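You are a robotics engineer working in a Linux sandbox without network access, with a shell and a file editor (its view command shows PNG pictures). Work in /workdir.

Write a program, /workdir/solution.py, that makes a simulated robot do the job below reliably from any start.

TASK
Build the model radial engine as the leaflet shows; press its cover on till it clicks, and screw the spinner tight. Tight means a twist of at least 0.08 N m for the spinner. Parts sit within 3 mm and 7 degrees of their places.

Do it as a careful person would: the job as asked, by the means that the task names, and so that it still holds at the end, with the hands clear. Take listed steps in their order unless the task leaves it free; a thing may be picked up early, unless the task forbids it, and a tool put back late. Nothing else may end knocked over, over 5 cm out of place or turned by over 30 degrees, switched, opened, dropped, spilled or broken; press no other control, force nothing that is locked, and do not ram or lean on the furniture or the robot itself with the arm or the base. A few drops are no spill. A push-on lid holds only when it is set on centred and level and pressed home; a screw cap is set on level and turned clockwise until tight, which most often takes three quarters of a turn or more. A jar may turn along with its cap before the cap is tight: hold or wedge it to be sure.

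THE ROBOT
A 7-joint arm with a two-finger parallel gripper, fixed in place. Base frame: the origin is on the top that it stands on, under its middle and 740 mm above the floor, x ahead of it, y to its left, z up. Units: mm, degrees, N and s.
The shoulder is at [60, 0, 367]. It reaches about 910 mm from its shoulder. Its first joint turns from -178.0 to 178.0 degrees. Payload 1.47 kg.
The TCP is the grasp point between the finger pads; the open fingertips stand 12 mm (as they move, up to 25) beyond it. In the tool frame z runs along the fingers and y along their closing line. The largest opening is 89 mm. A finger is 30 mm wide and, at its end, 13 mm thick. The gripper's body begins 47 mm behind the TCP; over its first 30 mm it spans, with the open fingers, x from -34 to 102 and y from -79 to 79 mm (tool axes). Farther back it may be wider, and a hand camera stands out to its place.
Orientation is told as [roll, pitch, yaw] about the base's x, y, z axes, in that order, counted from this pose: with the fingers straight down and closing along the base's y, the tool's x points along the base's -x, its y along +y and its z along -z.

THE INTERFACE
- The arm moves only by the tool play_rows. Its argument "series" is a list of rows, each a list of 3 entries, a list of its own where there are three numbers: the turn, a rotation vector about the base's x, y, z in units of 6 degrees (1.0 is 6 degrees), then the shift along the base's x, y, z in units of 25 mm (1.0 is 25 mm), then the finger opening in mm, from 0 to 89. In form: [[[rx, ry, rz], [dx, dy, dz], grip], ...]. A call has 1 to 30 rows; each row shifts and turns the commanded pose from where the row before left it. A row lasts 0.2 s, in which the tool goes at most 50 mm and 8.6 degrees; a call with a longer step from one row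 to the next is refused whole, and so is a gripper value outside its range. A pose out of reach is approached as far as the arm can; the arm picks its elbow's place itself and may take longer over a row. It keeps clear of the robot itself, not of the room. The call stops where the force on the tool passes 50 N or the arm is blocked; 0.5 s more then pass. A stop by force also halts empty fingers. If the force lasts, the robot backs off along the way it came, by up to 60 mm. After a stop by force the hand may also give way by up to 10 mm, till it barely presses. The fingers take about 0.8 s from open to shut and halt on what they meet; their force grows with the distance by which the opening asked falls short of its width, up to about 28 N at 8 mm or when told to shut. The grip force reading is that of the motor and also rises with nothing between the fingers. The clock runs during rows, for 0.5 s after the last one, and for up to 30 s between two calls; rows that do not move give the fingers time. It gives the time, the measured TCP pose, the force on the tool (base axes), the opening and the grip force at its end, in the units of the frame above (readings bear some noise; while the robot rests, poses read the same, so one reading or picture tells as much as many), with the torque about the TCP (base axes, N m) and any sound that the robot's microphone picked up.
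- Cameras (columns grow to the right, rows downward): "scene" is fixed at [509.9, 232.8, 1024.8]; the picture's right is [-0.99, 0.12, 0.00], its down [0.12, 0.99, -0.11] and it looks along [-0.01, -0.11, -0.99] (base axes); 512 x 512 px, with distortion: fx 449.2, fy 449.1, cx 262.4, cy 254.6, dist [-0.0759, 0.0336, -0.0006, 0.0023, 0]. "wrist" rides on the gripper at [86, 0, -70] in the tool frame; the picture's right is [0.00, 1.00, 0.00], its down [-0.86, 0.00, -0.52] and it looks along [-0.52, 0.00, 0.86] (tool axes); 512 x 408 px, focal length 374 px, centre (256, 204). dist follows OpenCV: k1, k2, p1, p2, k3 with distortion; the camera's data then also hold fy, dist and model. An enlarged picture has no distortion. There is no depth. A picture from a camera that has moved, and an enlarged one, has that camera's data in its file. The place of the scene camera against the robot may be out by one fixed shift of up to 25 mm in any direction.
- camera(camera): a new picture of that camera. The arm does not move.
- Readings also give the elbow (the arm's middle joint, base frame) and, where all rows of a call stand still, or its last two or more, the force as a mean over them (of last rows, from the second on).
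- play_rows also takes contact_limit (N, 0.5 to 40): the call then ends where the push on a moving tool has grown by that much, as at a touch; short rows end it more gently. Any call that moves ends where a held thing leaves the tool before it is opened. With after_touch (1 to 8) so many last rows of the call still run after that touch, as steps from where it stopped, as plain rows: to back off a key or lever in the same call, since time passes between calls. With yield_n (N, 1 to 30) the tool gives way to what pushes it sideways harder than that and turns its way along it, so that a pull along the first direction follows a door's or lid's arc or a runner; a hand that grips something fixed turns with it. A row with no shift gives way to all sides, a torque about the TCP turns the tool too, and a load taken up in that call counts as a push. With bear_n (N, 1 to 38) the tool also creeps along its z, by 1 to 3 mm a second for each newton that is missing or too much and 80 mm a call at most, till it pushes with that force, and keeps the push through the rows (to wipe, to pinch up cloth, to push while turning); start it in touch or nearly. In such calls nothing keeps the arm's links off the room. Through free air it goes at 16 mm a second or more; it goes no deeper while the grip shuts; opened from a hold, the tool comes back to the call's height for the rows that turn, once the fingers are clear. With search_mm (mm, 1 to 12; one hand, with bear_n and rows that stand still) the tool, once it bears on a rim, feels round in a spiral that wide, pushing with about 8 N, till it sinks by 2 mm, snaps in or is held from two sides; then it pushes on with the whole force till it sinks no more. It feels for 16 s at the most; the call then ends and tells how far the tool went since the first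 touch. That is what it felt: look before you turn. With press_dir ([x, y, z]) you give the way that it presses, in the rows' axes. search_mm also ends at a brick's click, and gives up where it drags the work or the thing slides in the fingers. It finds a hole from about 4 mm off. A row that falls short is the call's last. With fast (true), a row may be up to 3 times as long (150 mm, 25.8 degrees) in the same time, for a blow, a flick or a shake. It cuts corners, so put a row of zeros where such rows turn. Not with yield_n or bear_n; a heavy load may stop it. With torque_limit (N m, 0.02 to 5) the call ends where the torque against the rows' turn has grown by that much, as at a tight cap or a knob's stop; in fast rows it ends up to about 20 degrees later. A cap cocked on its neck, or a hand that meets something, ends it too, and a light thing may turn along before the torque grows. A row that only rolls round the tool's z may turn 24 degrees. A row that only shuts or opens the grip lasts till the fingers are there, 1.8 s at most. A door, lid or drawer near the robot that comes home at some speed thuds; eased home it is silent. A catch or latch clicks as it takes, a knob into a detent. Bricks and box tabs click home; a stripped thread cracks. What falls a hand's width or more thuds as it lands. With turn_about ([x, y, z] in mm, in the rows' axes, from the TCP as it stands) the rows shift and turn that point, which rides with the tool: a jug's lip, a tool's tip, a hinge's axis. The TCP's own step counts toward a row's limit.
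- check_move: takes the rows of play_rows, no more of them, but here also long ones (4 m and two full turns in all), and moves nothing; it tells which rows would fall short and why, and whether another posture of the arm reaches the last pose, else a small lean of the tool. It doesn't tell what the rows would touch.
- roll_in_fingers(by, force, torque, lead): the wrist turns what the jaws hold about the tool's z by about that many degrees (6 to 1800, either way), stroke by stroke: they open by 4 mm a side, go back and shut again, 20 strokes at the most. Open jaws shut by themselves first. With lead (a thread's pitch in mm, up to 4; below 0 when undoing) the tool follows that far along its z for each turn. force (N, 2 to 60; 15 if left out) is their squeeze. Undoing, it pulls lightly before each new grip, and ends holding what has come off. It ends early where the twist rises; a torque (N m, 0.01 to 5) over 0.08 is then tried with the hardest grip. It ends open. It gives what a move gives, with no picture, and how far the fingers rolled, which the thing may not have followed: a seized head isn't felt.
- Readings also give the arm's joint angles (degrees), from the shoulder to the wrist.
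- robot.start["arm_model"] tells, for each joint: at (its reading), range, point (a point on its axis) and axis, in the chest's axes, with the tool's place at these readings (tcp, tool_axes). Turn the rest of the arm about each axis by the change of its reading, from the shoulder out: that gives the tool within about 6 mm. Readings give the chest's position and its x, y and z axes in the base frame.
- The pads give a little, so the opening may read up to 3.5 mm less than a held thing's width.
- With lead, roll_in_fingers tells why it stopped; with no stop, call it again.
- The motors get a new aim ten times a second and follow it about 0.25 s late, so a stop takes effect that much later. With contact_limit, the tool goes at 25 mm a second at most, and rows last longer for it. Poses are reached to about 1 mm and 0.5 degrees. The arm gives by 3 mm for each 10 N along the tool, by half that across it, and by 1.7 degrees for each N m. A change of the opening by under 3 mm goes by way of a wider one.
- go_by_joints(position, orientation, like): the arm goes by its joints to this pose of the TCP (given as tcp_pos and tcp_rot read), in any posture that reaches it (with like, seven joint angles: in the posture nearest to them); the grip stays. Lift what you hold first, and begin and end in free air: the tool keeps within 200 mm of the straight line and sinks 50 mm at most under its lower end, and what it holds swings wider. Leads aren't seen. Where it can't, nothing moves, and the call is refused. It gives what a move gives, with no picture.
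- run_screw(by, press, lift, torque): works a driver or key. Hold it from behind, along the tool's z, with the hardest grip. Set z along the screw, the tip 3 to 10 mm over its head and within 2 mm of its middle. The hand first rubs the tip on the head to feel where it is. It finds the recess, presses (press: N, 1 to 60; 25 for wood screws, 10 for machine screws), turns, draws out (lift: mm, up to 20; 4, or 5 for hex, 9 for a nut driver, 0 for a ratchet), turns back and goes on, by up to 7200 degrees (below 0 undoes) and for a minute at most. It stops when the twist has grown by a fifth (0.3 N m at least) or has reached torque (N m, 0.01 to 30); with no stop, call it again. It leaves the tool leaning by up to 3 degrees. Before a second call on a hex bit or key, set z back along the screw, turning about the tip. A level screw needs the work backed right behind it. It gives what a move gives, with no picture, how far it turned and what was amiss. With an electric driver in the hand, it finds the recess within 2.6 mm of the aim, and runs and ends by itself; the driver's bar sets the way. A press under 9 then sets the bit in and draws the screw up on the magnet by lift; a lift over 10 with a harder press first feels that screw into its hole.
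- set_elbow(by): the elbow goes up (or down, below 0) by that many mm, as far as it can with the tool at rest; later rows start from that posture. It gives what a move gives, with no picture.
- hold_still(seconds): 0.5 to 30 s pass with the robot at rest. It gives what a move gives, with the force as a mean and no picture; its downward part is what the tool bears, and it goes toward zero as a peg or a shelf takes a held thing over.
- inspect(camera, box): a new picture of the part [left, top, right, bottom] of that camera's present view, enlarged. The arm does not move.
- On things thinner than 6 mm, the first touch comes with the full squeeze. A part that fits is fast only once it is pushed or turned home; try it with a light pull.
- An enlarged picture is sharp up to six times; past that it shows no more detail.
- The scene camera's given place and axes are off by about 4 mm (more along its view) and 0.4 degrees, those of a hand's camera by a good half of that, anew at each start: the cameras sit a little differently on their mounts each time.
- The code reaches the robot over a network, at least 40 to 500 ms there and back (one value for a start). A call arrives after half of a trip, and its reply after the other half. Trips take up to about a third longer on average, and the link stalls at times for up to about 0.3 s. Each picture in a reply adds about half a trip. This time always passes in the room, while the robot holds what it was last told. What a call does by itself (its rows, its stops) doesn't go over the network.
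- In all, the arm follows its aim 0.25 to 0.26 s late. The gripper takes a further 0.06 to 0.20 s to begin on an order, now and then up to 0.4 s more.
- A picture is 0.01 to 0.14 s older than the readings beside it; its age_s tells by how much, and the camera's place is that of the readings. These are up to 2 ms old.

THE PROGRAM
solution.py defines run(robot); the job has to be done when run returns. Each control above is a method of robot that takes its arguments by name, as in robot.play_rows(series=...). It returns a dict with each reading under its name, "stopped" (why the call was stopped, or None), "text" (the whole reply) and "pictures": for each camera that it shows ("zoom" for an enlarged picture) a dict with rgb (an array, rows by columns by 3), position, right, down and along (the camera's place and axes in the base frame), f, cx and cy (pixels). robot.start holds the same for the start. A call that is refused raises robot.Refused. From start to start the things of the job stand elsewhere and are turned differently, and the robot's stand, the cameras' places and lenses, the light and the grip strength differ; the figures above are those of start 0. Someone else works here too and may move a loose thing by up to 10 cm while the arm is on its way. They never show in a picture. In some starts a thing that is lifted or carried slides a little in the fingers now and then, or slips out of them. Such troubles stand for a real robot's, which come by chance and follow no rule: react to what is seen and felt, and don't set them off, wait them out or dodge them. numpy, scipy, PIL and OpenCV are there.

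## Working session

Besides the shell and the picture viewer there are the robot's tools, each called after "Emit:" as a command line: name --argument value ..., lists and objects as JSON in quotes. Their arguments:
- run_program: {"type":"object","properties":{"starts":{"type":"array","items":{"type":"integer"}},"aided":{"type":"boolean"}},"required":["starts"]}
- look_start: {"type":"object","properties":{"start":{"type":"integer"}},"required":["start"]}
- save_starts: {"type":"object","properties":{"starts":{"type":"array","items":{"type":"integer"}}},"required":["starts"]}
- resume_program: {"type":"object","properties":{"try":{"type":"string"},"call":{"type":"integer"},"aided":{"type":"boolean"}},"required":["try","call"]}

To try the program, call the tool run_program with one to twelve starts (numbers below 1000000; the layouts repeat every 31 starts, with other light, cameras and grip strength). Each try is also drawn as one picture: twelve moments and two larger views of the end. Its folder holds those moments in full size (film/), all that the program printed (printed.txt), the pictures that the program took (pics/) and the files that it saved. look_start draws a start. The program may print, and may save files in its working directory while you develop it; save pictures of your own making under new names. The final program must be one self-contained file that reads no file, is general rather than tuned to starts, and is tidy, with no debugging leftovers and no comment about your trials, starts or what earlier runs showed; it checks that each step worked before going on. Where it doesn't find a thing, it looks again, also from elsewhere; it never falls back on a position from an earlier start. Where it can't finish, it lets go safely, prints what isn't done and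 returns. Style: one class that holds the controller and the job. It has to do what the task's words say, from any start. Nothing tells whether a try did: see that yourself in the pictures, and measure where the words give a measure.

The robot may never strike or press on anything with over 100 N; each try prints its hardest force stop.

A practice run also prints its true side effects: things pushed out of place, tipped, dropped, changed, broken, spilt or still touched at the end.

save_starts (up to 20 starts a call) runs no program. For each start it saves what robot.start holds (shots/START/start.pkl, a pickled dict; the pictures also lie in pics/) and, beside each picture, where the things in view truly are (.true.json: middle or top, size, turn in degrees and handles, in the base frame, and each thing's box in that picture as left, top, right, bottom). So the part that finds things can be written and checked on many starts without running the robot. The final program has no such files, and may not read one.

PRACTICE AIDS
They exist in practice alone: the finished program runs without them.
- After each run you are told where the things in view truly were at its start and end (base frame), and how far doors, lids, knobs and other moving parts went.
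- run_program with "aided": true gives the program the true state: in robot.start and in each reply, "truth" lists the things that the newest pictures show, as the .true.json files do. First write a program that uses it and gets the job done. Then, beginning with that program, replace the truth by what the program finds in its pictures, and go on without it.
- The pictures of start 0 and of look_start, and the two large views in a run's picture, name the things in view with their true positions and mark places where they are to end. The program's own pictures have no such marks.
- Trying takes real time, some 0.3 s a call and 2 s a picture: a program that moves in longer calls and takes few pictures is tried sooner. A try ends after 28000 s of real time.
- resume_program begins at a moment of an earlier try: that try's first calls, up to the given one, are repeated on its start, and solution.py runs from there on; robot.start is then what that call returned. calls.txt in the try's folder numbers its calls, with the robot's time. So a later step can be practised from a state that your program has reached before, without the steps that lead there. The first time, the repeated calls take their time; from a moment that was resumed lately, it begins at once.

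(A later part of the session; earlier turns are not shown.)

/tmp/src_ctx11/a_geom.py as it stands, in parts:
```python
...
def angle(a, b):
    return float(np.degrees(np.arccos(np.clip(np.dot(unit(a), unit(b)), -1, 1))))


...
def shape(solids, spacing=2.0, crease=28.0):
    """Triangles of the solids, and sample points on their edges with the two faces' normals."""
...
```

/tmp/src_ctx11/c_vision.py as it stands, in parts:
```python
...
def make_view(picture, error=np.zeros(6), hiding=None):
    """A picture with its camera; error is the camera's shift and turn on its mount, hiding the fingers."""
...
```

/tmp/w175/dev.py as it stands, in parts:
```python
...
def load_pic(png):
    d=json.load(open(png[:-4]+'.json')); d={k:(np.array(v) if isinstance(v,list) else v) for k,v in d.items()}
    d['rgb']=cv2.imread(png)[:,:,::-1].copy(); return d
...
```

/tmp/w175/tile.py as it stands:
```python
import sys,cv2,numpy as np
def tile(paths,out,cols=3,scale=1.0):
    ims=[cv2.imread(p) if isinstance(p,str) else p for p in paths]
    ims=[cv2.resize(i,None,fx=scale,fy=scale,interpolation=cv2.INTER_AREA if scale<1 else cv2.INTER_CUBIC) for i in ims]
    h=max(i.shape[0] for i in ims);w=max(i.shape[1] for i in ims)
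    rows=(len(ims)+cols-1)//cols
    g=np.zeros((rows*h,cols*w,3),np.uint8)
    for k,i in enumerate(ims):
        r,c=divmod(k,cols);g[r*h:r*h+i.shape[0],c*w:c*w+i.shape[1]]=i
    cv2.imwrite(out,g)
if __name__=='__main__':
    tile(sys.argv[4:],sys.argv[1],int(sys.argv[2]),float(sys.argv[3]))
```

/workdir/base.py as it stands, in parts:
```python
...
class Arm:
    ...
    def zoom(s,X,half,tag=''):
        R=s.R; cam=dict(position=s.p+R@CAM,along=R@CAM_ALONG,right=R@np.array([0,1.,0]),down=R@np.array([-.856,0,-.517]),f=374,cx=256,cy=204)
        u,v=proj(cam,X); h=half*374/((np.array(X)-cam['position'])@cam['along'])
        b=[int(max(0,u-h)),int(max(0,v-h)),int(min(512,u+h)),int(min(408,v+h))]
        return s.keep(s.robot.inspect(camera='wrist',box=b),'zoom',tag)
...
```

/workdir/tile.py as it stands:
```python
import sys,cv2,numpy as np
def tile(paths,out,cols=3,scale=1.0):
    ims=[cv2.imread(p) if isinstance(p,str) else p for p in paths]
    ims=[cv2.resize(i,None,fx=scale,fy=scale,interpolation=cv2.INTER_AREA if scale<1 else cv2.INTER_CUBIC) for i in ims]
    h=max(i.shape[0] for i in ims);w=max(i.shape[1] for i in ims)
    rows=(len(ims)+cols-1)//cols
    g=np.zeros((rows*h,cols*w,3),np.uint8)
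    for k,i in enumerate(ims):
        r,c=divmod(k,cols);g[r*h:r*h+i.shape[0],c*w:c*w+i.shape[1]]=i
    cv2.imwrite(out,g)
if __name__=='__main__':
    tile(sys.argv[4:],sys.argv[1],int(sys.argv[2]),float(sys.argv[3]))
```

Emit:
run_program --starts '[16,17,18,19,20,21,22,23,24,25,26,27]'

```text
start 16: the program ran to its end; ended at 1488 s after 729 calls; force stops 0; side effects: none; picture: runs/048_start16/film.png
truly, at the start (base frame, mm): exhaust ring middle [784.0, -1.0, 14.0], turned 2.0 degrees; finned cylinder middle [435.0, 269.0, 17.0], turned 111.0 degrees; finned cylinder middle [279.0, 90.0, 21.0], turned -178.0 degrees; finned cylinder middle [581.0, 104.0, 21.0], turned 126.0 degrees; finned cylinder middle [297.0, 165.0, 21.0], turned 145.0 degrees; finned cylinder middle [228.0, 222.0, 21.0], turned -32.0 degrees; finned cylinder middle [155.0, 189.0, 11.0], turned 99.0 degrees; finned cylinder middle [254.0, 275.0, 11.0], turned -167.0 degrees; ignition ring middle [787.0, 126.0, 14.0], turned -155.0 degrees; large gear middle [722.0, -130.0, 5.0], turned -20.0 degrees; small gear middle [767.0, 211.0, 15.0], turned 100.0 degrees; small gear middle [691.0, 273.0, 5.0], turned 171.0 degrees; small gear middle [370.0, 174.0, 15.0], turned 80.0 degrees; gear housing middle [670.0, 213.0, 22.0], turned 180.0 degrees; propeller middle [280.0, -37.0, 16.0], turned 180.0 degrees; hub plate middle [476.0, -15.0, 19.0], turned 180.0 degrees
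truly, at the end (base frame, mm): exhaust ring middle [471.0, 120.0, 32.0], turned 0.0 degrees; finned cylinder middle [430.0, 88.0, 56.0], turned -141.0 degrees; finned cylinder middle [510.0, 88.0, 56.0], turned -39.0 degrees; finned cylinder middle [448.0, 165.0, 56.0], turned 116.0 degrees; finned cylinder middle [421.0, 131.0, 56.0], turned 167.0 degrees; finned cylinder middle [471.0, 69.0, 56.0], turned -90.0 degrees; finned cylinder middle [492.0, 165.0, 56.0], turned 64.0 degrees; finned cylinder middle [520.0, 131.0, 56.0], turned 13.0 degrees; ignition ring middle [469.0, 120.0, 75.0], turned -178.0 degrees; gear housing middle [470.0, 119.0, 88.0], turned -177.0 degrees; propeller middle [470.0, 119.0, 105.0], turned 177.0 degrees; hub plate middle [470.0, 120.0, 112.0], turned -121.0 degrees; crankcase cover middle [470.0, 120.0, 77.0], turned 180.0 degrees; spinner middle [470.0, 120.0, 128.0], turned 33.0 degrees; crankcase middle [470.0, 120.0, 68.0], turned 180.0 degrees; engine kit board middle [470.0, 95.0, 9.0], turned 180.0 degrees
the fingers met something at the cylinder; trying again
The engine is built, its cover has clicked and its spinner is tight.

start 17: the program ran to its end; ended at 2676 s after 971 calls; force stops 0; side effects: none; picture: runs/048_start17/film.png
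truly, at the start (base frame, mm): exhaust ring middle [692.0, -53.0, 16.0], turned 180.0 degrees; finned cylinder middle [439.0, 183.0, 21.0], turned -166.0 degrees; finned cylinder middle [333.0, 185.0, 21.0], turned -59.0 degrees; finned cylinder middle [242.0, 107.0, 21.0], turned 110.0 degrees; finned cylinder middle [367.0, 109.0, 21.0], turned -15.0 degrees; finned cylinder middle [156.0, -21.0, 11.0], turned -97.0 degrees; finned cylinder middle [174.0, 76.0, 21.0], turned -161.0 degrees; ignition ring middle [791.0, 126.0, 13.0], turned -161.0 degrees; large gear middle [597.0, 4.0, 15.0], turned -126.0 degrees; small gear middle [808.0, 46.0, 5.0], turned 77.0 degrees; small gear middle [383.0, 237.0, 5.0], turned -81.0 degrees; small gear middle [302.0, 106.0, 15.0], turned -52.0 degrees; gear housing middle [547.0, 227.0, 17.0], turned 94.0 degrees; propeller middle [280.0, -87.0, 16.0], turned 180.0 degrees; hub plate middle [476.0, -65.0, 19.0], turned 180.0 degrees; crankcase cover middle [558.0, -67.0, 21.0], turned 180.0 degrees
truly, at the end (base frame, mm): exhaust ring middle [469.0, 70.0, 32.0], turned -180.0 degrees; finned cylinder middle [421.0, 82.0, 56.0], turned 167.0 degrees; finned cylinder middle [519.0, 81.0, 56.0], turned 13.0 degrees; finned cylinder middle [448.0, 115.0, 56.0], turned 116.0 degrees; finned cylinder middle [430.0, 39.0, 56.0], turned -141.0 degrees; finned cylinder middle [509.0, 38.0, 56.0], turned -39.0 degrees; finned cylinder middle [156.0, -21.0, 11.0], turned -97.0 degrees; finned cylinder middle [470.0, 19.0, 56.0], turned -90.0 degrees; ignition ring middle [791.0, 126.0, 13.0], turned -161.0 degrees; large gear middle [597.0, 4.0, 15.0], turned -126.0 degrees; small gear middle [808.0, 46.0, 5.0], turned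 77.0 degrees; small gear middle [383.0, 237.0, 5.0], turned -81.0 degrees; small gear middle [302.0, 106.0, 15.0], turned -51.0 degrees; gear housing middle [547.0, 228.0, 17.0], turned 94.0 degrees; propeller middle [640.0, 133.0, 16.0], turned -165.0 degrees; hub plate middle [476.0, -65.0, 19.0], turned 180.0 degrees
the cylinder is not where it was; trying again
the cylinder is not where it was; trying again
the cylinder is not where it was; trying again
the cylinder is not where it was; trying again
the cylinder is not where it was; trying again
the cylinder is not where it was; trying again
the cylinder is not where it was; trying again
the cylinder is not where it was; trying again
the cylinder is not where it was; trying again
the cylinder is not where it was; trying again
the cylinder is not where it was; trying again
the arm was stopped (stopped in row 9: the held thing left the tool; the commanded pose is now the measured one); trying again
no cylinder can be taken; trying again
no cylinder can be taken; trying again
no cylinder can be taken; trying again
no cylinder can be taken; trying again
no cylinder can be taken; trying again
no cylinder can be taken; trying again
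no cylinder can be taken; trying again
no cylinder can be taken; trying again
no cylinder can be taken; trying again
no cylinder can be taken; trying again
no cylinder can be taken; trying again
no cylinder can be taken; trying again
no cylinder can be taken; trying again
no cylinder can be taken; trying again
no cylinder can be taken; trying again
Stopped: the cylinder could not be built in. Not built in: cylinder, cover, ignition ring, small gear, small gear, small gear, large gear, housing, propeller, hub plate, spinner.

start 18: the program ran to its end; ended at 1485 s after 729 calls; force stops 0; side effects: none; picture: runs/048_start18/film.png
truly, at the start (base frame, mm): exhaust ring middle [742.0, -53.0, 16.0], turned 180.0 degrees; finned cylinder middle [560.0, 227.0, 15.0], turned 108.0 degrees; finned cylinder middle [624.0, 184.0, 21.0], turned 77.0 degrees; finned cylinder middle [388.0, 167.0, 21.0], turned 118.0 degrees; finned cylinder middle [279.0, 237.0, 11.0], turned -176.0 degrees; finned cylinder middle [342.0, 65.0, 21.0], turned -10.0 degrees; finned cylinder middle [460.0, 193.0, 21.0], turned 42.0 degrees; ignition ring middle [836.0, 93.0, 13.0], turned -101.0 degrees; large gear middle [854.0, -26.0, 5.0], turned 52.0 degrees; small gear middle [407.0, 69.0, 15.0], turned 161.0 degrees; small gear middle [849.0, 177.0, 5.0], turned -1.0 degrees; small gear middle [537.0, 150.0, 15.0], turned 53.0 degrees; gear housing middle [724.0, 84.0, 22.0], turned -151.0 degrees; propeller middle [330.0, -87.0, 16.0], turned 180.0 degrees; hub plate middle [526.0, -65.0, 19.0], turned 180.0 degrees; crankcase cover middle [608.0, -67.0, 21.0], turned 180.0 degrees
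truly, at the end (base frame, mm): exhaust ring middle [520.0, 69.0, 32.0], turned 180.0 degrees; finned cylinder middle [471.0, 81.0, 56.0], turned 167.0 degrees; finned cylinder middle [520.0, 19.0, 56.0], turned -90.0 degrees; finned cylinder middle [481.0, 38.0, 56.0], turned -141.0 degrees; finned cylinder middle [498.0, 116.0, 56.0], turned 116.0 degrees; finned cylinder middle [542.0, 116.0, 56.0], turned 64.0 degrees; finned cylinder middle [560.0, 38.0, 56.0], turned -39.0 degrees; finned cylinder middle [570.0, 82.0, 56.0], turned 13.0 degrees; ignition ring middle [521.0, 69.0, 75.0], turned -180.0 degrees; gear housing middle [521.0, 70.0, 88.0], turned -123.0 degrees; propeller middle [520.0, 70.0, 105.0], turned -180.0 degrees; hub plate middle [520.0, 70.0, 112.0], turned -114.0 degrees; crankcase cover middle [520.0, 70.0, 77.0], turned -180.0 degrees; spinner middle [520.0, 70.0, 128.0], turned 38.0 degrees; crankcase middle [520.0, 70.0, 68.0], turned 180.0 degrees; engine kit board middle [520.0, 45.0, 9.0], turned 180.0 degrees
the fingers missed the cylinder; trying again
the large gear is not where it was; trying again
The engine is built, its cover has clicked and its spinner is tight.

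start 19: the program ran to its end; ended at 1686 s after 749 calls; force stops 0; side effects: none; picture: runs/048_start19/film.png
truly, at the start (base frame, mm): exhaust ring middle [735.0, 13.0, 16.0], turned 1.0 degrees; finned cylinder middle [256.0, 333.0, 11.0], turned -30.0 degrees; finned cylinder middle [473.0, 295.0, 21.0], turned -76.0 degrees; finned cylinder middle [374.0, 192.0, 21.0], turned -65.0 degrees; finned cylinder middle [609.0, 204.0, 21.0], turned 113.0 degrees; finned cylinder middle [222.0, 96.0, 21.0], turned -138.0 degrees; finned cylinder middle [294.0, 236.0, 21.0], turned -112.0 degrees; finned cylinder middle [377.0, 329.0, 11.0], turned -20.0 degrees; ignition ring middle [728.0, 208.0, 16.0], turned 153.0 degrees; large gear middle [536.0, 261.0, 15.0], turned -29.0 degrees; small gear middle [851.0, -14.0, 5.0], turned -122.0 degrees; small gear middle [508.0, 83.0, 15.0], turned 28.0 degrees; small gear middle [427.0, 158.0, 15.0], turned -50.0 degrees; gear housing middle [744.0, 318.0, 18.0], turned 76.0 degrees; propeller middle [330.0, 13.0, 16.0], turned 180.0 degrees; hub plate middle [526.0, 35.0, 19.0], turned 180.0 degrees
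truly, at the end (base frame, mm): exhaust ring middle [520.0, 171.0, 32.0], turned 0.0 degrees; finned cylinder middle [542.0, 215.0, 56.0], turned 64.0 degrees; finned cylinder middle [480.0, 138.0, 56.0], turned -141.0 degrees; finned cylinder middle [498.0, 215.0, 56.0], turned 116.0 degrees; finned cylinder middle [520.0, 119.0, 56.0], turned -90.0 degrees; finned cylinder middle [560.0, 138.0, 56.0], turned -39.0 degrees; finned cylinder middle [471.0, 181.0, 56.0], turned 167.0 degrees; finned cylinder middle [570.0, 181.0, 56.0], turned 13.0 degrees; ignition ring middle [520.0, 170.0, 75.0], turned 177.0 degrees; gear housing middle [521.0, 170.0, 88.0], turned 63.0 degrees; propeller middle [520.0, 170.0, 105.0], turned 180.0 degrees; hub plate middle [520.0, 170.0, 112.0], turned 150.0 degrees; crankcase cover middle [520.0, 170.0, 77.0], turned 180.0 degrees; spinner middle [520.0, 170.0, 128.0], turned -155.0 degrees; crankcase middle [520.0, 170.0, 68.0], turned -180.0 degrees; engine kit board middle [520.0, 145.0, 9.0], turned 180.0 degrees
the arm was stopped (stopped in row 9: the held thing left the tool; the commanded pose is now the measured one); trying again
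The engine is built, its cover has clicked and its spinner is tight.

start 20: the program ran to its end; ended at 1628 s after 735 calls; force stops 0; side effects: none; picture: runs/048_start20/film.png
truly, at the start (base frame, mm): exhaust ring middle [692.0, 147.0, 16.0], turned 180.0 degrees; finned cylinder middle [340.0, 153.0, 21.0], turned -158.0 degrees; finned cylinder middle [150.0, 395.0, 11.0], turned -97.0 degrees; finned cylinder middle [352.0, 429.0, 11.0], turned -17.0 degrees; finned cylinder middle [366.0, 273.0, 21.0], turned -76.0 degrees; finned cylinder middle [262.0, 383.0, 21.0], turned -132.0 degrees; ignition ring middle [702.0, 267.0, 16.0], turned 180.0 degrees; large gear middle [436.0, 437.0, 5.0], turned 142.0 degrees; small gear middle [571.0, 430.0, 5.0], turned -175.0 degrees; small gear middle [810.0, 294.0, 5.0], turned 48.0 degrees; small gear middle [475.0, 101.0, 15.0], turned 174.0 degrees; gear housing middle [665.0, 402.0, 22.0], turned -38.0 degrees; propeller middle [320.0, 98.0, 16.0], turned -175.0 degrees; hub plate middle [476.0, 135.0, 19.0], turned 180.0 degrees; crankcase cover middle [558.0, 133.0, 21.0], turned 180.0 degrees; spinner middle [366.0, 209.0, 24.0], turned -86.0 degrees
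truly, at the end (base frame, mm): exhaust ring middle [470.0, 270.0, 32.0], turned 179.0 degrees; finned cylinder middle [420.0, 281.0, 56.0], turned 167.0 degrees; finned cylinder middle [509.0, 238.0, 56.0], turned -39.0 degrees; finned cylinder middle [519.0, 280.0, 56.0], turned 13.0 degrees; finned cylinder middle [492.0, 315.0, 56.0], turned 64.0 degrees; finned cylinder middle [447.0, 315.0, 56.0], turned 116.0 degrees; finned cylinder middle [470.0, 219.0, 56.0], turned -90.0 degrees; finned cylinder middle [430.0, 238.0, 56.0], turned -141.0 degrees; ignition ring middle [470.0, 269.0, 75.0], turned 180.0 degrees; gear housing middle [469.0, 269.0, 88.0], turned -44.0 degrees; propeller middle [469.0, 270.0, 105.0], turned 179.0 degrees; hub plate middle [470.0, 269.0, 112.0], turned 169.0 degrees; crankcase cover middle [470.0, 270.0, 77.0], turned -179.0 degrees; spinner middle [470.0, 270.0, 128.0], turned -79.0 degrees; crankcase middle [470.0, 270.0, 68.0], turned -180.0 degrees; engine kit board middle [470.0, 245.0, 9.0], turned -180.0 degrees
The engine is built, its cover has clicked and its spinner is tight.

start 21: the program ran to its end; ended at 1519 s after 753 calls; force stops 0; side effects: none; picture: runs/048_start21/film.png
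truly, at the start (base frame, mm): exhaust ring middle [692.0, -3.0, 16.0], turned -180.0 degrees; finned cylinder middle [154.0, 64.0, 11.0], turned 104.0 degrees; finned cylinder middle [188.0, 276.0, 15.0], turned 78.0 degrees; finned cylinder middle [225.0, 47.0, 21.0], turned 110.0 degrees; finned cylinder middle [276.0, 266.0, 17.0], turned 57.0 degrees; finned cylinder middle [407.0, 274.0, 11.0], turned -166.0 degrees; finned cylinder middle [303.0, 151.0, 21.0], turned 2.0 degrees; finned cylinder middle [188.0, 200.0, 21.0], turned 135.0 degrees; ignition ring middle [754.0, 117.0, 16.0], turned -27.0 degrees; large gear middle [778.0, 215.0, 10.0], turned 4.0 degrees; small gear middle [552.0, 88.0, 15.0], turned -149.0 degrees; small gear middle [527.0, 273.0, 5.0], turned -13.0 degrees; small gear middle [373.0, 10.0, 15.0], turned -108.0 degrees; gear housing middle [704.0, 224.0, 22.0], turned -92.0 degrees; propeller middle [280.0, -37.0, 16.0], turned -180.0 degrees; hub plate middle [476.0, -15.0, 19.0], turned -180.0 degrees
truly, at the end (base frame, mm): exhaust ring middle [469.0, 120.0, 32.0], turned 179.0 degrees; finned cylinder middle [509.0, 88.0, 56.0], turned -39.0 degrees; finned cylinder middle [447.0, 165.0, 56.0], turned 116.0 degrees; finned cylinder middle [420.0, 131.0, 56.0], turned 167.0 degrees; finned cylinder middle [519.0, 131.0, 56.0], turned 13.0 degrees; finned cylinder middle [430.0, 88.0, 56.0], turned -141.0 degrees; finned cylinder middle [492.0, 165.0, 56.0], turned 64.0 degrees; finned cylinder middle [470.0, 69.0, 56.0], turned -90.0 degrees; ignition ring middle [469.0, 120.0, 75.0], turned 0.0 degrees; gear housing middle [470.0, 119.0, 88.0], turned -94.0 degrees; propeller middle [469.0, 120.0, 105.0], turned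 180.0 degrees; hub plate middle [470.0, 119.0, 112.0], turned -142.0 degrees; crankcase cover middle [470.0, 120.0, 77.0], turned 180.0 degrees; spinner middle [470.0, 120.0, 128.0], turned -125.0 degrees; crankcase middle [470.0, 120.0, 68.0], turned 180.0 degrees; engine kit board middle [470.0, 95.0, 9.0], turned 180.0 degrees
The engine is built, its cover has clicked and its spinner is tight.

start 22: the program ran to its end; ended at 730 s after 253 calls; force stops 0; side effects: none; picture: runs/048_start22/film.png
truly, at the start (base frame, mm): exhaust ring middle [806.0, -17.0, 13.0], turned -98.0 degrees; finned cylinder middle [382.0, 107.0, 21.0], turned 54.0 degrees; finned cylinder middle [210.0, 284.0, 17.0], turned 139.0 degrees; finned cylinder middle [198.0, 207.0, 11.0], turned 93.0 degrees; finned cylinder middle [407.0, 161.0, 21.0], turned -3.0 degrees; finned cylinder middle [307.0, 271.0, 21.0], turned -10.0 degrees; finned cylinder middle [545.0, 337.0, 11.0], turned 172.0 degrees; finned cylinder middle [269.0, 98.0, 21.0], turned -160.0 degrees; ignition ring middle [803.0, 184.0, 16.0], turned 96.0 degrees; large gear middle [667.0, 153.0, 15.0], turned -19.0 degrees; small gear middle [432.0, 338.0, 5.0], turned 60.0 degrees; small gear middle [320.0, 225.0, 15.0], turned -143.0 degrees; small gear middle [576.0, 15.0, 15.0], turned -171.0 degrees; gear housing middle [690.0, 277.0, 22.0], turned -89.0 degrees; propeller middle [330.0, 13.0, 16.0], turned -180.0 degrees; hub plate middle [526.0, 35.0, 19.0], turned -180.0 degrees
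truly, at the end (base frame, mm): exhaust ring middle [811.0, -117.0, 6.0], turned -104.0 degrees; finned cylinder middle [382.0, 107.0, 21.0], turned 54.0 degrees; finned cylinder middle [210.0, 284.0, 17.0], turned 139.0 degrees; finned cylinder middle [198.0, 207.0, 11.0], turned 93.0 degrees; finned cylinder middle [407.0, 161.0, 21.0], turned -3.0 degrees; finned cylinder middle [307.0, 271.0, 21.0], turned -10.0 degrees; finned cylinder middle [545.0, 337.0, 11.0], turned 172.0 degrees; finned cylinder middle [269.0, 98.0, 21.0], turned -160.0 degrees; ignition ring middle [803.0, 184.0, 16.0], turned 96.0 degrees; large gear middle [667.0, 153.0, 15.0], turned -19.0 degrees; small gear middle [432.0, 338.0, 5.0], turned 60.0 degrees; small gear middle [320.0, 225.0, 15.0], turned -143.0 degrees; small gear middle [576.0, 15.0, 15.0], turned -171.0 degrees; gear housing middle [690.0, 277.0, 22.0], turned -89.0 degrees; propeller middle [330.0, 13.0, 16.0], turned 180.0 degrees; hub plate middle [526.0, 35.0, 19.0], turned 180.0 degrees
the exhaust ring is not where it was; trying again
the exhaust ring is not where it was; trying again
no exhaust ring can be taken; trying again
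no exhaust ring can be taken; trying again
no exhaust ring can be taken; trying again
no exhaust ring can be taken; trying again
no exhaust ring can be taken; trying again
no exhaust ring can be taken; trying again
no exhaust ring can be taken; trying again
no exhaust ring can be taken; trying again
no exhaust ring can be taken; trying again
no exhaust ring can be taken; trying again
no exhaust ring can be taken; trying again
no exhaust ring can be taken; trying again
no exhaust ring can be taken; trying again
Stopped: the exhaust ring could not be built in. Not built in: exhaust ring, cylinder, cylinder, cylinder, cylinder, cylinder, cylinder, cylinder, cover, ignition ring, small gear, small gear, small gear, large gear, housing, propeller, hub plate, spinner.

start 23: the program ran to its end; ended at 1628 s after 803 calls; force stops 0; side effects: none; picture: runs/048_start23/film.png
truly, at the start (base frame, mm): exhaust ring middle [742.0, 97.0, 16.0], turned 180.0 degrees; finned cylinder middle [332.0, 373.0, 11.0], turned 16.0 degrees; finned cylinder middle [228.0, 269.0, 21.0], turned 137.0 degrees; finned cylinder middle [329.0, 174.0, 21.0], turned -7.0 degrees; finned cylinder middle [500.0, 328.0, 21.0], turned -169.0 degrees; finned cylinder middle [312.0, 259.0, 21.0], turned -47.0 degrees; finned cylinder middle [192.0, 348.0, 11.0], turned -110.0 degrees; finned cylinder middle [258.0, 146.0, 21.0], turned -100.0 degrees; ignition ring middle [830.0, 238.0, 14.0], turned 19.0 degrees; large gear middle [627.0, 347.0, 15.0], turned -170.0 degrees; small gear middle [640.0, 303.0, 15.0], turned -141.0 degrees; small gear middle [716.0, 394.0, 5.0], turned -97.0 degrees; small gear middle [421.0, 378.0, 5.0], turned 117.0 degrees; gear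 housing middle [720.0, 313.0, 22.0], turned 180.0 degrees; propeller middle [330.0, 63.0, 16.0], turned 180.0 degrees; hub plate middle [526.0, 85.0, 19.0], turned 180.0 degrees
truly, at the end (base frame, mm): exhaust ring middle [521.0, 220.0, 32.0], turned -180.0 degrees; finned cylinder middle [480.0, 189.0, 56.0], turned -141.0 degrees; finned cylinder middle [471.0, 231.0, 56.0], turned 167.0 degrees; finned cylinder middle [543.0, 265.0, 56.0], turned 64.0 degrees; finned cylinder middle [498.0, 266.0, 56.0], turned 116.0 degrees; finned cylinder middle [570.0, 231.0, 56.0], turned 13.0 degrees; finned cylinder middle [520.0, 169.0, 56.0], turned -90.0 degrees; finned cylinder middle [560.0, 189.0, 56.0], turned -39.0 degrees; ignition ring middle [520.0, 219.0, 75.0], turned -1.0 degrees; gear housing middle [520.0, 219.0, 88.0], turned -177.0 degrees; propeller middle [521.0, 220.0, 105.0], turned 179.0 degrees; hub plate middle [520.0, 220.0, 112.0], turned 168.0 degrees; crankcase cover middle [520.0, 220.0, 77.0], turned 180.0 degrees; spinner middle [520.0, 220.0, 128.0], turned -37.0 degrees; crankcase middle [520.0, 220.0, 68.0], turned 180.0 degrees; engine kit board middle [520.0, 195.0, 9.0], turned 180.0 degrees
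the ignition ring does not sit in its place; trying again
The engine is built, its cover has clicked and its spinner is tight.

start 24: the program ran to its end; ended at 1280 s after 702 calls; force stops 0; side effects: none; picture: runs/048_start24/film.png
truly, at the start (base frame, mm): exhaust ring middle [742.0, 47.0, 16.0], turned -180.0 degrees; finned cylinder middle [323.0, 329.0, 15.0], turned 60.0 degrees; finned cylinder middle [222.0, 145.0, 21.0], turned 109.0 degrees; finned cylinder middle [399.0, 255.0, 21.0], turned 66.0 degrees; finned cylinder middle [322.0, 178.0, 21.0], turned 149.0 degrees; finned cylinder middle [224.0, 282.0, 21.0], turned -119.0 degrees; finned cylinder middle [309.0, 69.0, 21.0], turned 32.0 degrees; finned cylinder middle [560.0, 267.0, 21.0], turned -7.0 degrees; ignition ring middle [759.0, 147.0, 16.0], turned -180.0 degrees; large gear middle [518.0, -22.0, 10.0], turned -119.0 degrees; small gear middle [737.0, 265.0, 15.0], turned -118.0 degrees; small gear middle [335.0, 240.0, 15.0], turned -143.0 degrees; small gear middle [854.0, 162.0, 5.0], turned 141.0 degrees; gear housing middle [818.0, 292.0, 18.0], turned -160.0 degrees; propeller middle [312.0, -2.0, 16.0], turned -10.0 degrees; hub plate middle [526.0, 35.0, 19.0], turned -180.0 degrees
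truly, at the end (base frame, mm): exhaust ring middle [520.0, 170.0, 32.0], turned -180.0 degrees; finned cylinder middle [542.0, 216.0, 56.0], turned 64.0 degrees; finned cylinder middle [498.0, 216.0, 56.0], turned 116.0 degrees; finned cylinder middle [569.0, 182.0, 56.0], turned 13.0 degrees; finned cylinder middle [520.0, 119.0, 56.0], turned -90.0 degrees; finned cylinder middle [471.0, 182.0, 56.0], turned 167.0 degrees; finned cylinder middle [560.0, 139.0, 56.0], turned -39.0 degrees; finned cylinder middle [480.0, 139.0, 56.0], turned -141.0 degrees; ignition ring middle [520.0, 170.0, 75.0], turned 179.0 degrees; gear housing middle [520.0, 171.0, 88.0], turned -155.0 degrees; propeller middle [520.0, 170.0, 105.0], turned 0.0 degrees; hub plate middle [520.0, 171.0, 112.0], turned -149.0 degrees; crankcase cover middle [520.0, 170.0, 77.0], turned -180.0 degrees; spinner middle [520.0, 170.0, 128.0], turned 149.0 degrees; crankcase middle [520.0, 170.0, 68.0], turned -180.0 degrees; engine kit board middle [520.0, 145.0, 9.0], turned 180.0 degrees
The engine is built, its cover has clicked and its spinner is tight.

start 25: the program ran to its end; ended at 1420 s after 724 calls; force stops 0; side effects: none; picture: runs/048_start25/film.png
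truly, at the start (base frame, mm): exhaust ring middle [726.0, 50.0, 13.0], turned -21.0 degrees; finned cylinder middle [344.0, 303.0, 21.0], turned 171.0 degrees; finned cylinder middle [162.0, 118.0, 21.0], turned 135.0 degrees; finned cylinder middle [270.0, 252.0, 21.0], turned -112.0 degrees; finned cylinder middle [188.0, 370.0, 11.0], turned -168.0 degrees; finned cylinder middle [93.0, 353.0, 11.0], turned 80.0 degrees; finned cylinder middle [420.0, 331.0, 21.0], turned -43.0 degrees; finned cylinder middle [276.0, 192.0, 21.0], turned 174.0 degrees; ignition ring middle [709.0, 210.0, 16.0], turned -150.0 degrees; large gear middle [573.0, 219.0, 15.0], turned -32.0 degrees; small gear middle [610.0, 247.0, 15.0], turned -135.0 degrees; small gear middle [366.0, 372.0, 5.0], turned 125.0 degrees; small gear middle [551.0, 157.0, 15.0], turned 172.0 degrees; gear housing middle [585.0, 376.0, 17.0], turned -119.0 degrees; propeller middle [230.0, 63.0, 16.0], turned -180.0 degrees; hub plate middle [426.0, 85.0, 19.0], turned -180.0 degrees
truly, at the end (base frame, mm): exhaust ring middle [420.0, 221.0, 32.0], turned 0.0 degrees; finned cylinder middle [398.0, 266.0, 56.0], turned 116.0 degrees; finned cylinder middle [460.0, 189.0, 56.0], turned -39.0 degrees; finned cylinder middle [371.0, 232.0, 56.0], turned 167.0 degrees; finned cylinder middle [470.0, 232.0, 56.0], turned 13.0 degrees; finned cylinder middle [443.0, 266.0, 56.0], turned 64.0 degrees; finned cylinder middle [381.0, 189.0, 56.0], turned -141.0 degrees; finned cylinder middle [420.0, 170.0, 56.0], turned -90.0 degrees; ignition ring middle [420.0, 220.0, 75.0], turned 179.0 degrees; gear housing middle [421.0, 220.0, 88.0], turned -162.0 degrees; propeller middle [421.0, 220.0, 105.0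], turned 178.0 degrees; hub plate middle [421.0, 220.0, 112.0], turned 163.0 degrees; crankcase cover middle [421.0, 220.0, 77.0], turned 179.0 degrees; spinner middle [421.0, 220.0, 128.0], turned 67.0 degrees; crankcase middle [421.0, 220.0, 68.0], turned -180.0 degrees; engine kit board middle [420.0, 195.0, 9.0], turned 180.0 degrees
The engine is built, its cover has clicked and its spinner is tight.

start 26: the program ran to its end; ended at 1444 s after 708 calls; force stops 0; side effects: none; picture: runs/048_start26/film.png
truly, at the start (base frame, mm): exhaust ring middle [777.0, -131.0, 16.0], turned -179.0 degrees; finned cylinder middle [340.0, -35.0, 21.0], turned -61.0 degrees; finned cylinder middle [688.0, 138.0, 21.0], turned 95.0 degrees; finned cylinder middle [434.0, 7.0, 21.0], turned -180.0 degrees; finned cylinder middle [427.0, -88.0, 21.0], turned -172.0 degrees; finned cylinder middle [337.0, 180.0, 11.0], turned -127.0 degrees; finned cylinder middle [255.0, 79.0, 11.0], turned 89.0 degrees; finned cylinder middle [353.0, 80.0, 21.0], turned 169.0 degrees; ignition ring middle [755.0, 17.0, 16.0], turned 33.0 degrees; large gear middle [543.0, 118.0, 15.0], turned -74.0 degrees; small gear middle [507.0, 139.0, 15.0], turned 133.0 degrees; small gear middle [354.0, 19.0, 15.0], turned 33.0 degrees; small gear middle [688.0, 197.0, 5.0], turned 5.0 degrees; gear housing middle [794.0, 152.0, 22.0], turned 117.0 degrees; propeller middle [380.0, -137.0, 16.0], turned -180.0 degrees; hub plate middle [576.0, -115.0, 19.0], turned -180.0 degrees
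truly, at the end (base frame, mm): exhaust ring middle [569.0, 21.0, 32.0], turned 180.0 degrees; finned cylinder middle [610.0, -12.0, 56.0], turned -39.0 degrees; finned cylinder middle [619.0, 31.0, 56.0], turned 13.0 degrees; finned cylinder middle [570.0, -31.0, 56.0], turned -90.0 degrees; finned cylinder middle [521.0, 32.0, 56.0], turned 167.0 degrees; finned cylinder middle [592.0, 65.0, 56.0], turned 64.0 degrees; finned cylinder middle [548.0, 66.0, 56.0], turned 116.0 degrees; finned cylinder middle [530.0, -11.0, 56.0], turned -142.0 degrees; ignition ring middle [569.0, 20.0, 75.0], turned 0.0 degrees; gear housing middle [570.0, 20.0, 88.0], turned 132.0 degrees; propeller middle [570.0, 20.0, 105.0], turned 180.0 degrees; hub plate middle [570.0, 20.0, 112.0], turned -150.0 degrees; crankcase cover middle [570.0, 20.0, 77.0], turned 180.0 degrees; spinner middle [570.0, 20.0, 128.0], turned -17.0 degrees; crankcase middle [570.0, 20.0, 68.0], turned 180.0 degrees; engine kit board middle [570.0, -5.0, 9.0], turned 180.0 degrees
The engine is built, its cover has clicked and its spinner is tight.

start 27: the program ran to its end; ended at 1583 s after 769 calls; force stops 0; side effects: none; picture: runs/048_start27/film.png
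truly, at the start (base frame, mm): exhaust ring middle [828.0, 20.0, 14.0], turned -101.0 degrees; finned cylinder middle [348.0, 331.0, 11.0], turned 29.0 degrees; finned cylinder middle [567.0, 332.0, 11.0], turned -23.0 degrees; finned cylinder middle [363.0, 216.0, 21.0], turned 63.0 degrees; finned cylinder middle [606.0, 186.0, 21.0], turned 87.0 degrees; finned cylinder middle [291.0, 164.0, 21.0], turned -69.0 degrees; finned cylinder middle [273.0, 74.0, 21.0], turned 6.0 degrees; finned cylinder middle [262.0, -54.0, 11.0], turned -94.0 degrees; ignition ring middle [752.0, 167.0, 16.0], turned -180.0 degrees; large gear middle [529.0, 264.0, 15.0], turned 62.0 degrees; small gear middle [611.0, -24.0, 5.0], turned -160.0 degrees; small gear middle [423.0, 333.0, 5.0], turned 120.0 degrees; small gear middle [443.0, 85.0, 15.0], turned 157.0 degrees; gear housing middle [747.0, 284.0, 22.0], turned -36.0 degrees; propeller middle [397.0, 12.0, 16.0], turned 1.0 degrees; hub plate middle [526.0, 35.0, 19.0], turned -180.0 degrees
truly, at the end (base frame, mm): exhaust ring middle [519.0, 170.0, 32.0], turned -179.0 degrees; finned cylinder middle [480.0, 139.0, 56.0], turned -142.0 degrees; finned cylinder middle [520.0, 119.0, 56.0], turned -90.0 degrees; finned cylinder middle [569.0, 181.0, 56.0], turned 13.0 degrees; finned cylinder middle [470.0, 182.0, 56.0], turned 167.0 degrees; finned cylinder middle [542.0, 215.0, 56.0], turned 64.0 degrees; finned cylinder middle [559.0, 138.0, 56.0], turned -39.0 degrees; finned cylinder middle [498.0, 216.0, 56.0], turned 115.0 degrees; ignition ring middle [519.0, 170.0, 75.0], turned 180.0 degrees; gear housing middle [520.0, 170.0, 88.0], turned -23.0 degrees; propeller middle [520.0, 170.0, 105.0], turned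 0.0 degrees; hub plate middle [520.0, 170.0, 112.0], turned -131.0 degrees; crankcase cover middle [520.0, 170.0, 77.0], turned 180.0 degrees; spinner middle [520.0, 170.0, 128.0], turned 132.0 degrees; crankcase middle [520.0, 170.0, 68.0], turned 180.0 degrees; engine kit board middle [520.0, 145.0, 9.0], turned 180.0 degrees
the cylinder is not where it was; trying again
the fingers met something at the small gear; trying again
The engine is built, its cover has clicked and its spinner is tight.
```

```bash
cd /workdir; ls runs/048_start22 runs/048_start22/pics | head -80; cat runs/048_start22/calls.txt | cut -c1-160 | sed -n 1,110p
```

```text
runs/048_start22:
calls.txt
film
film.png
pics
printed.txt
solution.py

runs/048_start22/pics:
000_scene.json
000_scene.png
000_wrist.json
000_wrist.png
001_zoom.json
001_zoom.png
009_wrist.json
009_wrist.png
010_zoom.json
010_zoom.png
014_zoom.json
014_zoom.png
017_zoom.json
017_zoom.png
021_zoom.json
021_zoom.png
024_zoom.json
024_zoom.png
028_zoom.json
028_zoom.png
032_zoom.json
032_zoom.png
036_zoom.json
036_zoom.png
037_zoom.json
037_zoom.png
041_zoom.json
041_zoom.png
042_zoom.json
042_zoom.png
045_zoom.json
045_zoom.png
046_zoom.json
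046_zoom.png
050_zoom.json
050_zoom.png
053_zoom.json
053_zoom.png
058_zoom.json
058_zoom.png
064_zoom.json
064_zoom.png
065_zoom.json
065_zoom.png
072_zoom.json
072_zoom.png
073_zoom.json
073_zoom.png
077_zoom.json
077_zoom.png
078_zoom.json
078_zoom.png
082_zoom.json
082_zoom.png
085_zoom.json
085_zoom.png
090_zoom.json
090_zoom.png
091_zoom.json
091_zoom.png
094_zoom.json
094_zoom.png
095_zoom.json
095_zoom.png
098_zoom.json
098_zoom.png
100_zoom.json
100_zoom.png
105_zoom.json
105_zoom.png
106_zoom.json
1 6.2 s inspect
2 11.7 s play_rows
3 12.9 s play_rows
4 16.4 s go_by_joints
5 17.8 s play_rows
6 17.9 s camera
7 18.1 s inspect
8 19.9 s check_move
9 23.8 s play_rows
10 24.1 s inspect
11 24.6 s check_move
12 27.6 s play_rows
13 27.7 s inspect
14 28.1 s check_move
15 30.9 s play_rows
16 31.0 s inspect
17 31.4 s check_move
18 34.4 s play_rows
19 34.5 s inspect
20 39.0 s check_move
21 41.2 s play_rows
22 41.3 s inspect
23 41.6 s check_move
24 46.1 s play_rows
25 46.2 s inspect
26 47.3 s play_rows
27 47.6 s check_move
28 50.0 s play_rows
29 50.1 s inspect
30 50.3 s inspect
31 50.6 s check_move
32 52.6 s play_rows
33 52.7 s inspect
34 52.9 s inspect
35 53.2 s check_move
36 55.5 s play_rows
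37 55.6 s inspect
38 55.7 s inspect
39 85.9 s check_move
40 88.5 s play_rows
41 88.6 s inspect
42 89.1 s check_move
43 90.9 s play_rows
44 91.0 s inspect
45 100.4 s check_move
46 103.0 s play_rows
47 103.1 s inspect
48 104.1 s play_rows
49 105.5 s play_rows
50 105.9 s check_move
51 109.9 s play_rows
52 110.0 s inspect
53 110.2 s inspect
54 111.3 s play_rows
55 112.5 s play_rows
56 116.0 s go_by_joints
57 116.3 s check_move
58 118.0 s play_rows
59 118.1 s inspect
60 118.2 s inspect
61 118.6 s check_move
62 120.8 s play_rows
63 121.0 s inspect
64 121.1 s inspect
65 151.3 s check_move
66 153.9 s play_rows
67 154.0 s inspect
68 154.5 s check_move
69 156.3 s play_rows
70 156.4 s inspect
71 187.9 s play_rows
72 188.4 s check_move
73 192.0 s play_rows
74 192.1 s inspect
75 192.2 s inspect
76 192.8 s check_move
77 194.8 s play_rows
78 194.9 s inspect
79 195.1 s inspect
80 195.6 s check_move
81 197.8 s play_rows
82 197.9 s inspect
83 198.0 s inspect
84 228.9 s play_rows
85 229.4 s check_move
86 233.0 s play_rows
87 233.1 s inspect
88 233.3 s inspect
89 233.8 s check_move
90 235.8 s play_rows
91 235.9 s inspect
92 236.1 s inspect
93 236.7 s check_move
94 238.9 s play_rows
95 239.0 s inspect
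96 239.1 s inspect
97 270.0 s play_rows
98 270.5 s check_move
99 273.5 s play_rows
100 273.6 s inspect
101 273.8 s inspect
102 274.3 s check_move
103 276.3 s play_rows
104 276.4 s inspect
105 276.6 s inspect
106 277.1 s check_move
107 279.3 s play_rows
108 279.4 s inspect
109 279.6 s inspect
110 310.4 s play_rows
```

View /workdir/runs/048_start22/film.png

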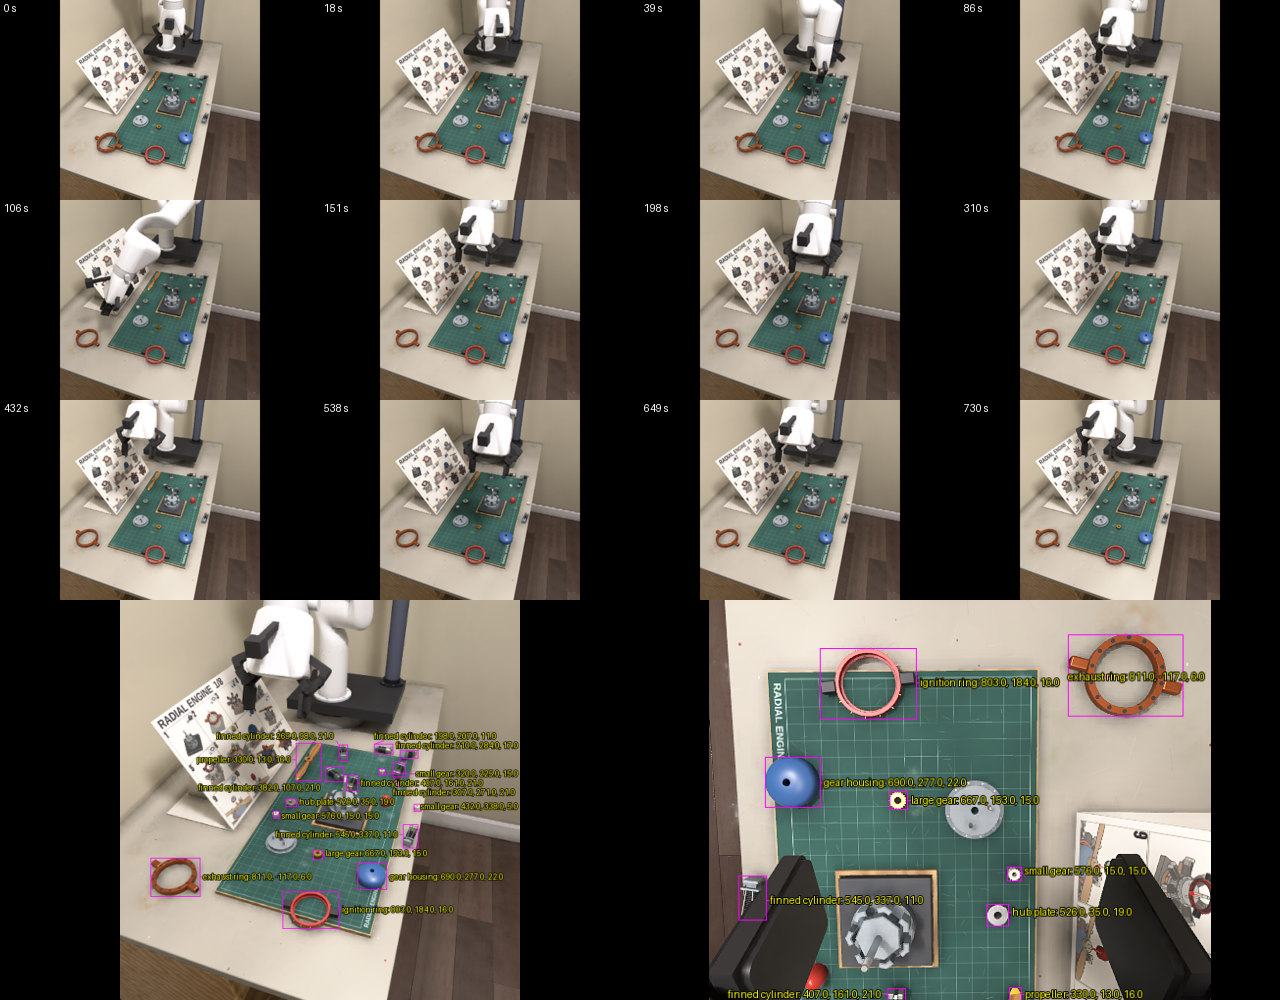

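View /workdir/runs/048_start17/film.png

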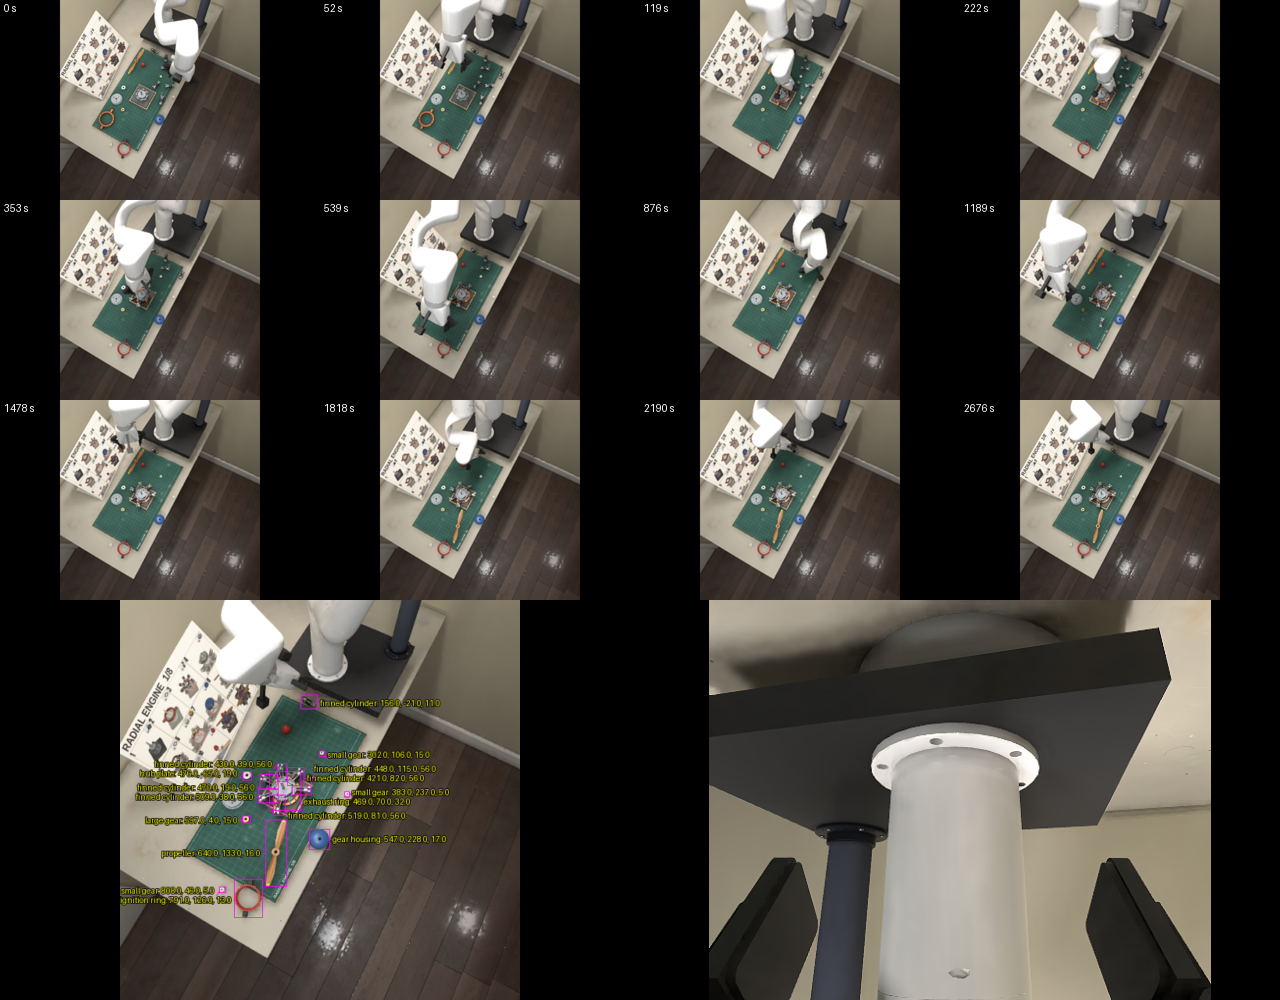

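```bash
cd /workdir && cat > p17.py <<'E'
from dev import *
import sys
r='runs/048_start17'
for f in sorted(glob.glob(r+'/pics/*zoom.png')):
    p=load_pic(f); v=make_view(p)
    ray=np.array([(p['rgb'].shape[1]/2-p['cx'])/p['f'],(p['rgb'].shape[0]/2-p['cy'])/p['f'],1])@v.axes
    t=v.eye+ray*(12-v.eye[2])/ray[2]
    if t[0]<200 and p['f']>700: print(f[-12:-9],'eye',v.eye.round(),'target',t.round(),round(p['f']),'slant',round(angle(ray,-Z)))
E
python3 p17.py
```

```text
004 eye [306.  30. 104.] target [158. -19.  12.] 866 slant 59
008 eye [312. -53. 102.] target [157. -21.  12.] 871 slant 60
030 eye [307.  28. 101.] target [157. -19.  12.] 871 slant 60
033 eye [310. -54. 103.] target [157. -21.  12.] 870 slant 60
489 eye [304. 166. 112.] target [161.  69.  12.] 876 slant 60
492 eye [311.  86. 145.] target [163.  77.  12.] 876 slant 48
509 eye [310.  84. 146.] target [163.  76.  12.] 878 slant 48
512 eye [304. 166. 111.] target [161.  68.  12.] 876 slant 60
515 eye [308. 122.  80.] target [153.  69.  12.] 811 slant 67
648 eye [310. -53. 104.] target [156. -20.  12.] 866 slant 60
651 eye [307.  28. 104.] target [156. -20.  12.] 871 slant 60
696 eye [306.  31. 104.] target [157. -19.  12.] 874 slant 59
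699 eye [311. -53. 102.] target [158. -21.  12.] 870 slant 60
722 eye [307.  30. 104.] target [158. -19.  12.] 876 slant 60
725 eye [310. -55. 101.] target [157. -21.  12.] 866 slant 60
748 eye [297.  31. 105.] target [148. -18.  12.] 870 slant 59
751 eye [304. -53. 102.] target [148. -19.  12.] 876 slant 61
774 eye [306.  30. 102.] target [157. -19.  12.] 866 slant 60
777 eye [312. -55. 104.] target [156. -20.  12.] 876 slant 60
799 eye [306.  29. 104.] target [156. -19.  12.] 871 slant 60
802 eye [311. -54. 102.] target [157. -21.  12.] 871 slant 60
825 eye [310.  44. 112.] target [148. -20.  12.] 871 slant 60
828 eye [319. -39. 113.] target [147. -12.  12.] 871 slant 60
851 eye [309.  30. 107.] target [156. -20.  12.] 862 slant 59
854 eye [316. -51. 106.] target [156. -19.  12.] 876 slant 60
876 eye [306.  28. 100.] target [157. -19.  12.] 862 slant 60
879 eye [310. -52. 103.] target [157. -20.  12.] 866 slant 60
902 eye [309.  29. 102.] target [156. -19.  12.] 881 slant 61
905 eye [310. -53. 104.] target [157. -20.  12.] 870 slant 60
928 eye [306.  29. 103.] target [158. -19.  12.] 870 slant 60
931 eye [311. -52. 103.] target [157. -20.  12.] 874 slant 60
953 eye [308.  32. 104.] target [156. -20.  12.] 856 slant 60
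956 eye [315. -52. 107.] target [156. -19.  12.] 874 slant 60
979 eye [304.  31. 102.] target [156. -20.  12.] 866 slant 60
982 eye [312. -55. 103.] target [156. -21.  12.] 876 slant 60
```

```bash
cd /workdir && ls runs/048_start17/pics | sed -n '1,14p;$p' | tr '\n' ' '; cat tile.py; P=runs/048_start17/pics; python3 tile.py /tmp/t.png 3 0.8 $P/648_zoom.png $P/651_zoom.png $P/696_zoom.png $P/699_zoom.png $P/1004_zoom.png $P/1008_zoom.png
```

```text
000_scene.json 000_scene.png 000_wrist.json 000_wrist.png 001_zoom.json 001_zoom.png 008_wrist.json 008_wrist.png 009_zoom.json 009_zoom.png 014_zoom.json 014_zoom.png 017_zoom.json 017_zoom.png 998_zoom.png import sys,cv2,numpy as np
def tile(paths,out,cols=3,scale=1.0):
    ims=[cv2.imread(p) if isinstance(p,str) else p for p in paths]
    ims=[cv2.resize(i,None,fx=scale,fy=scale,interpolation=cv2.INTER_AREA if scale<1 else cv2.INTER_CUBIC) for i in ims]
    h=max(i.shape[0] for i in ims);w=max(i.shape[1] for i in ims)
    rows=(len(ims)+cols-1)//cols
    g=np.zeros((rows*h,cols*w,3),np.uint8)
    for k,i in enumerate(ims):
        r,c=divmod(k,cols);g[r*h:r*h+i.shape[0],c*w:c*w+i.shape[1]]=i
    cv2.imwrite(out,g)
if __name__=='__main__':
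    tile(sys.argv[4:],sys.argv[1],int(sys.argv[2]),float(sys.argv[3]))
```

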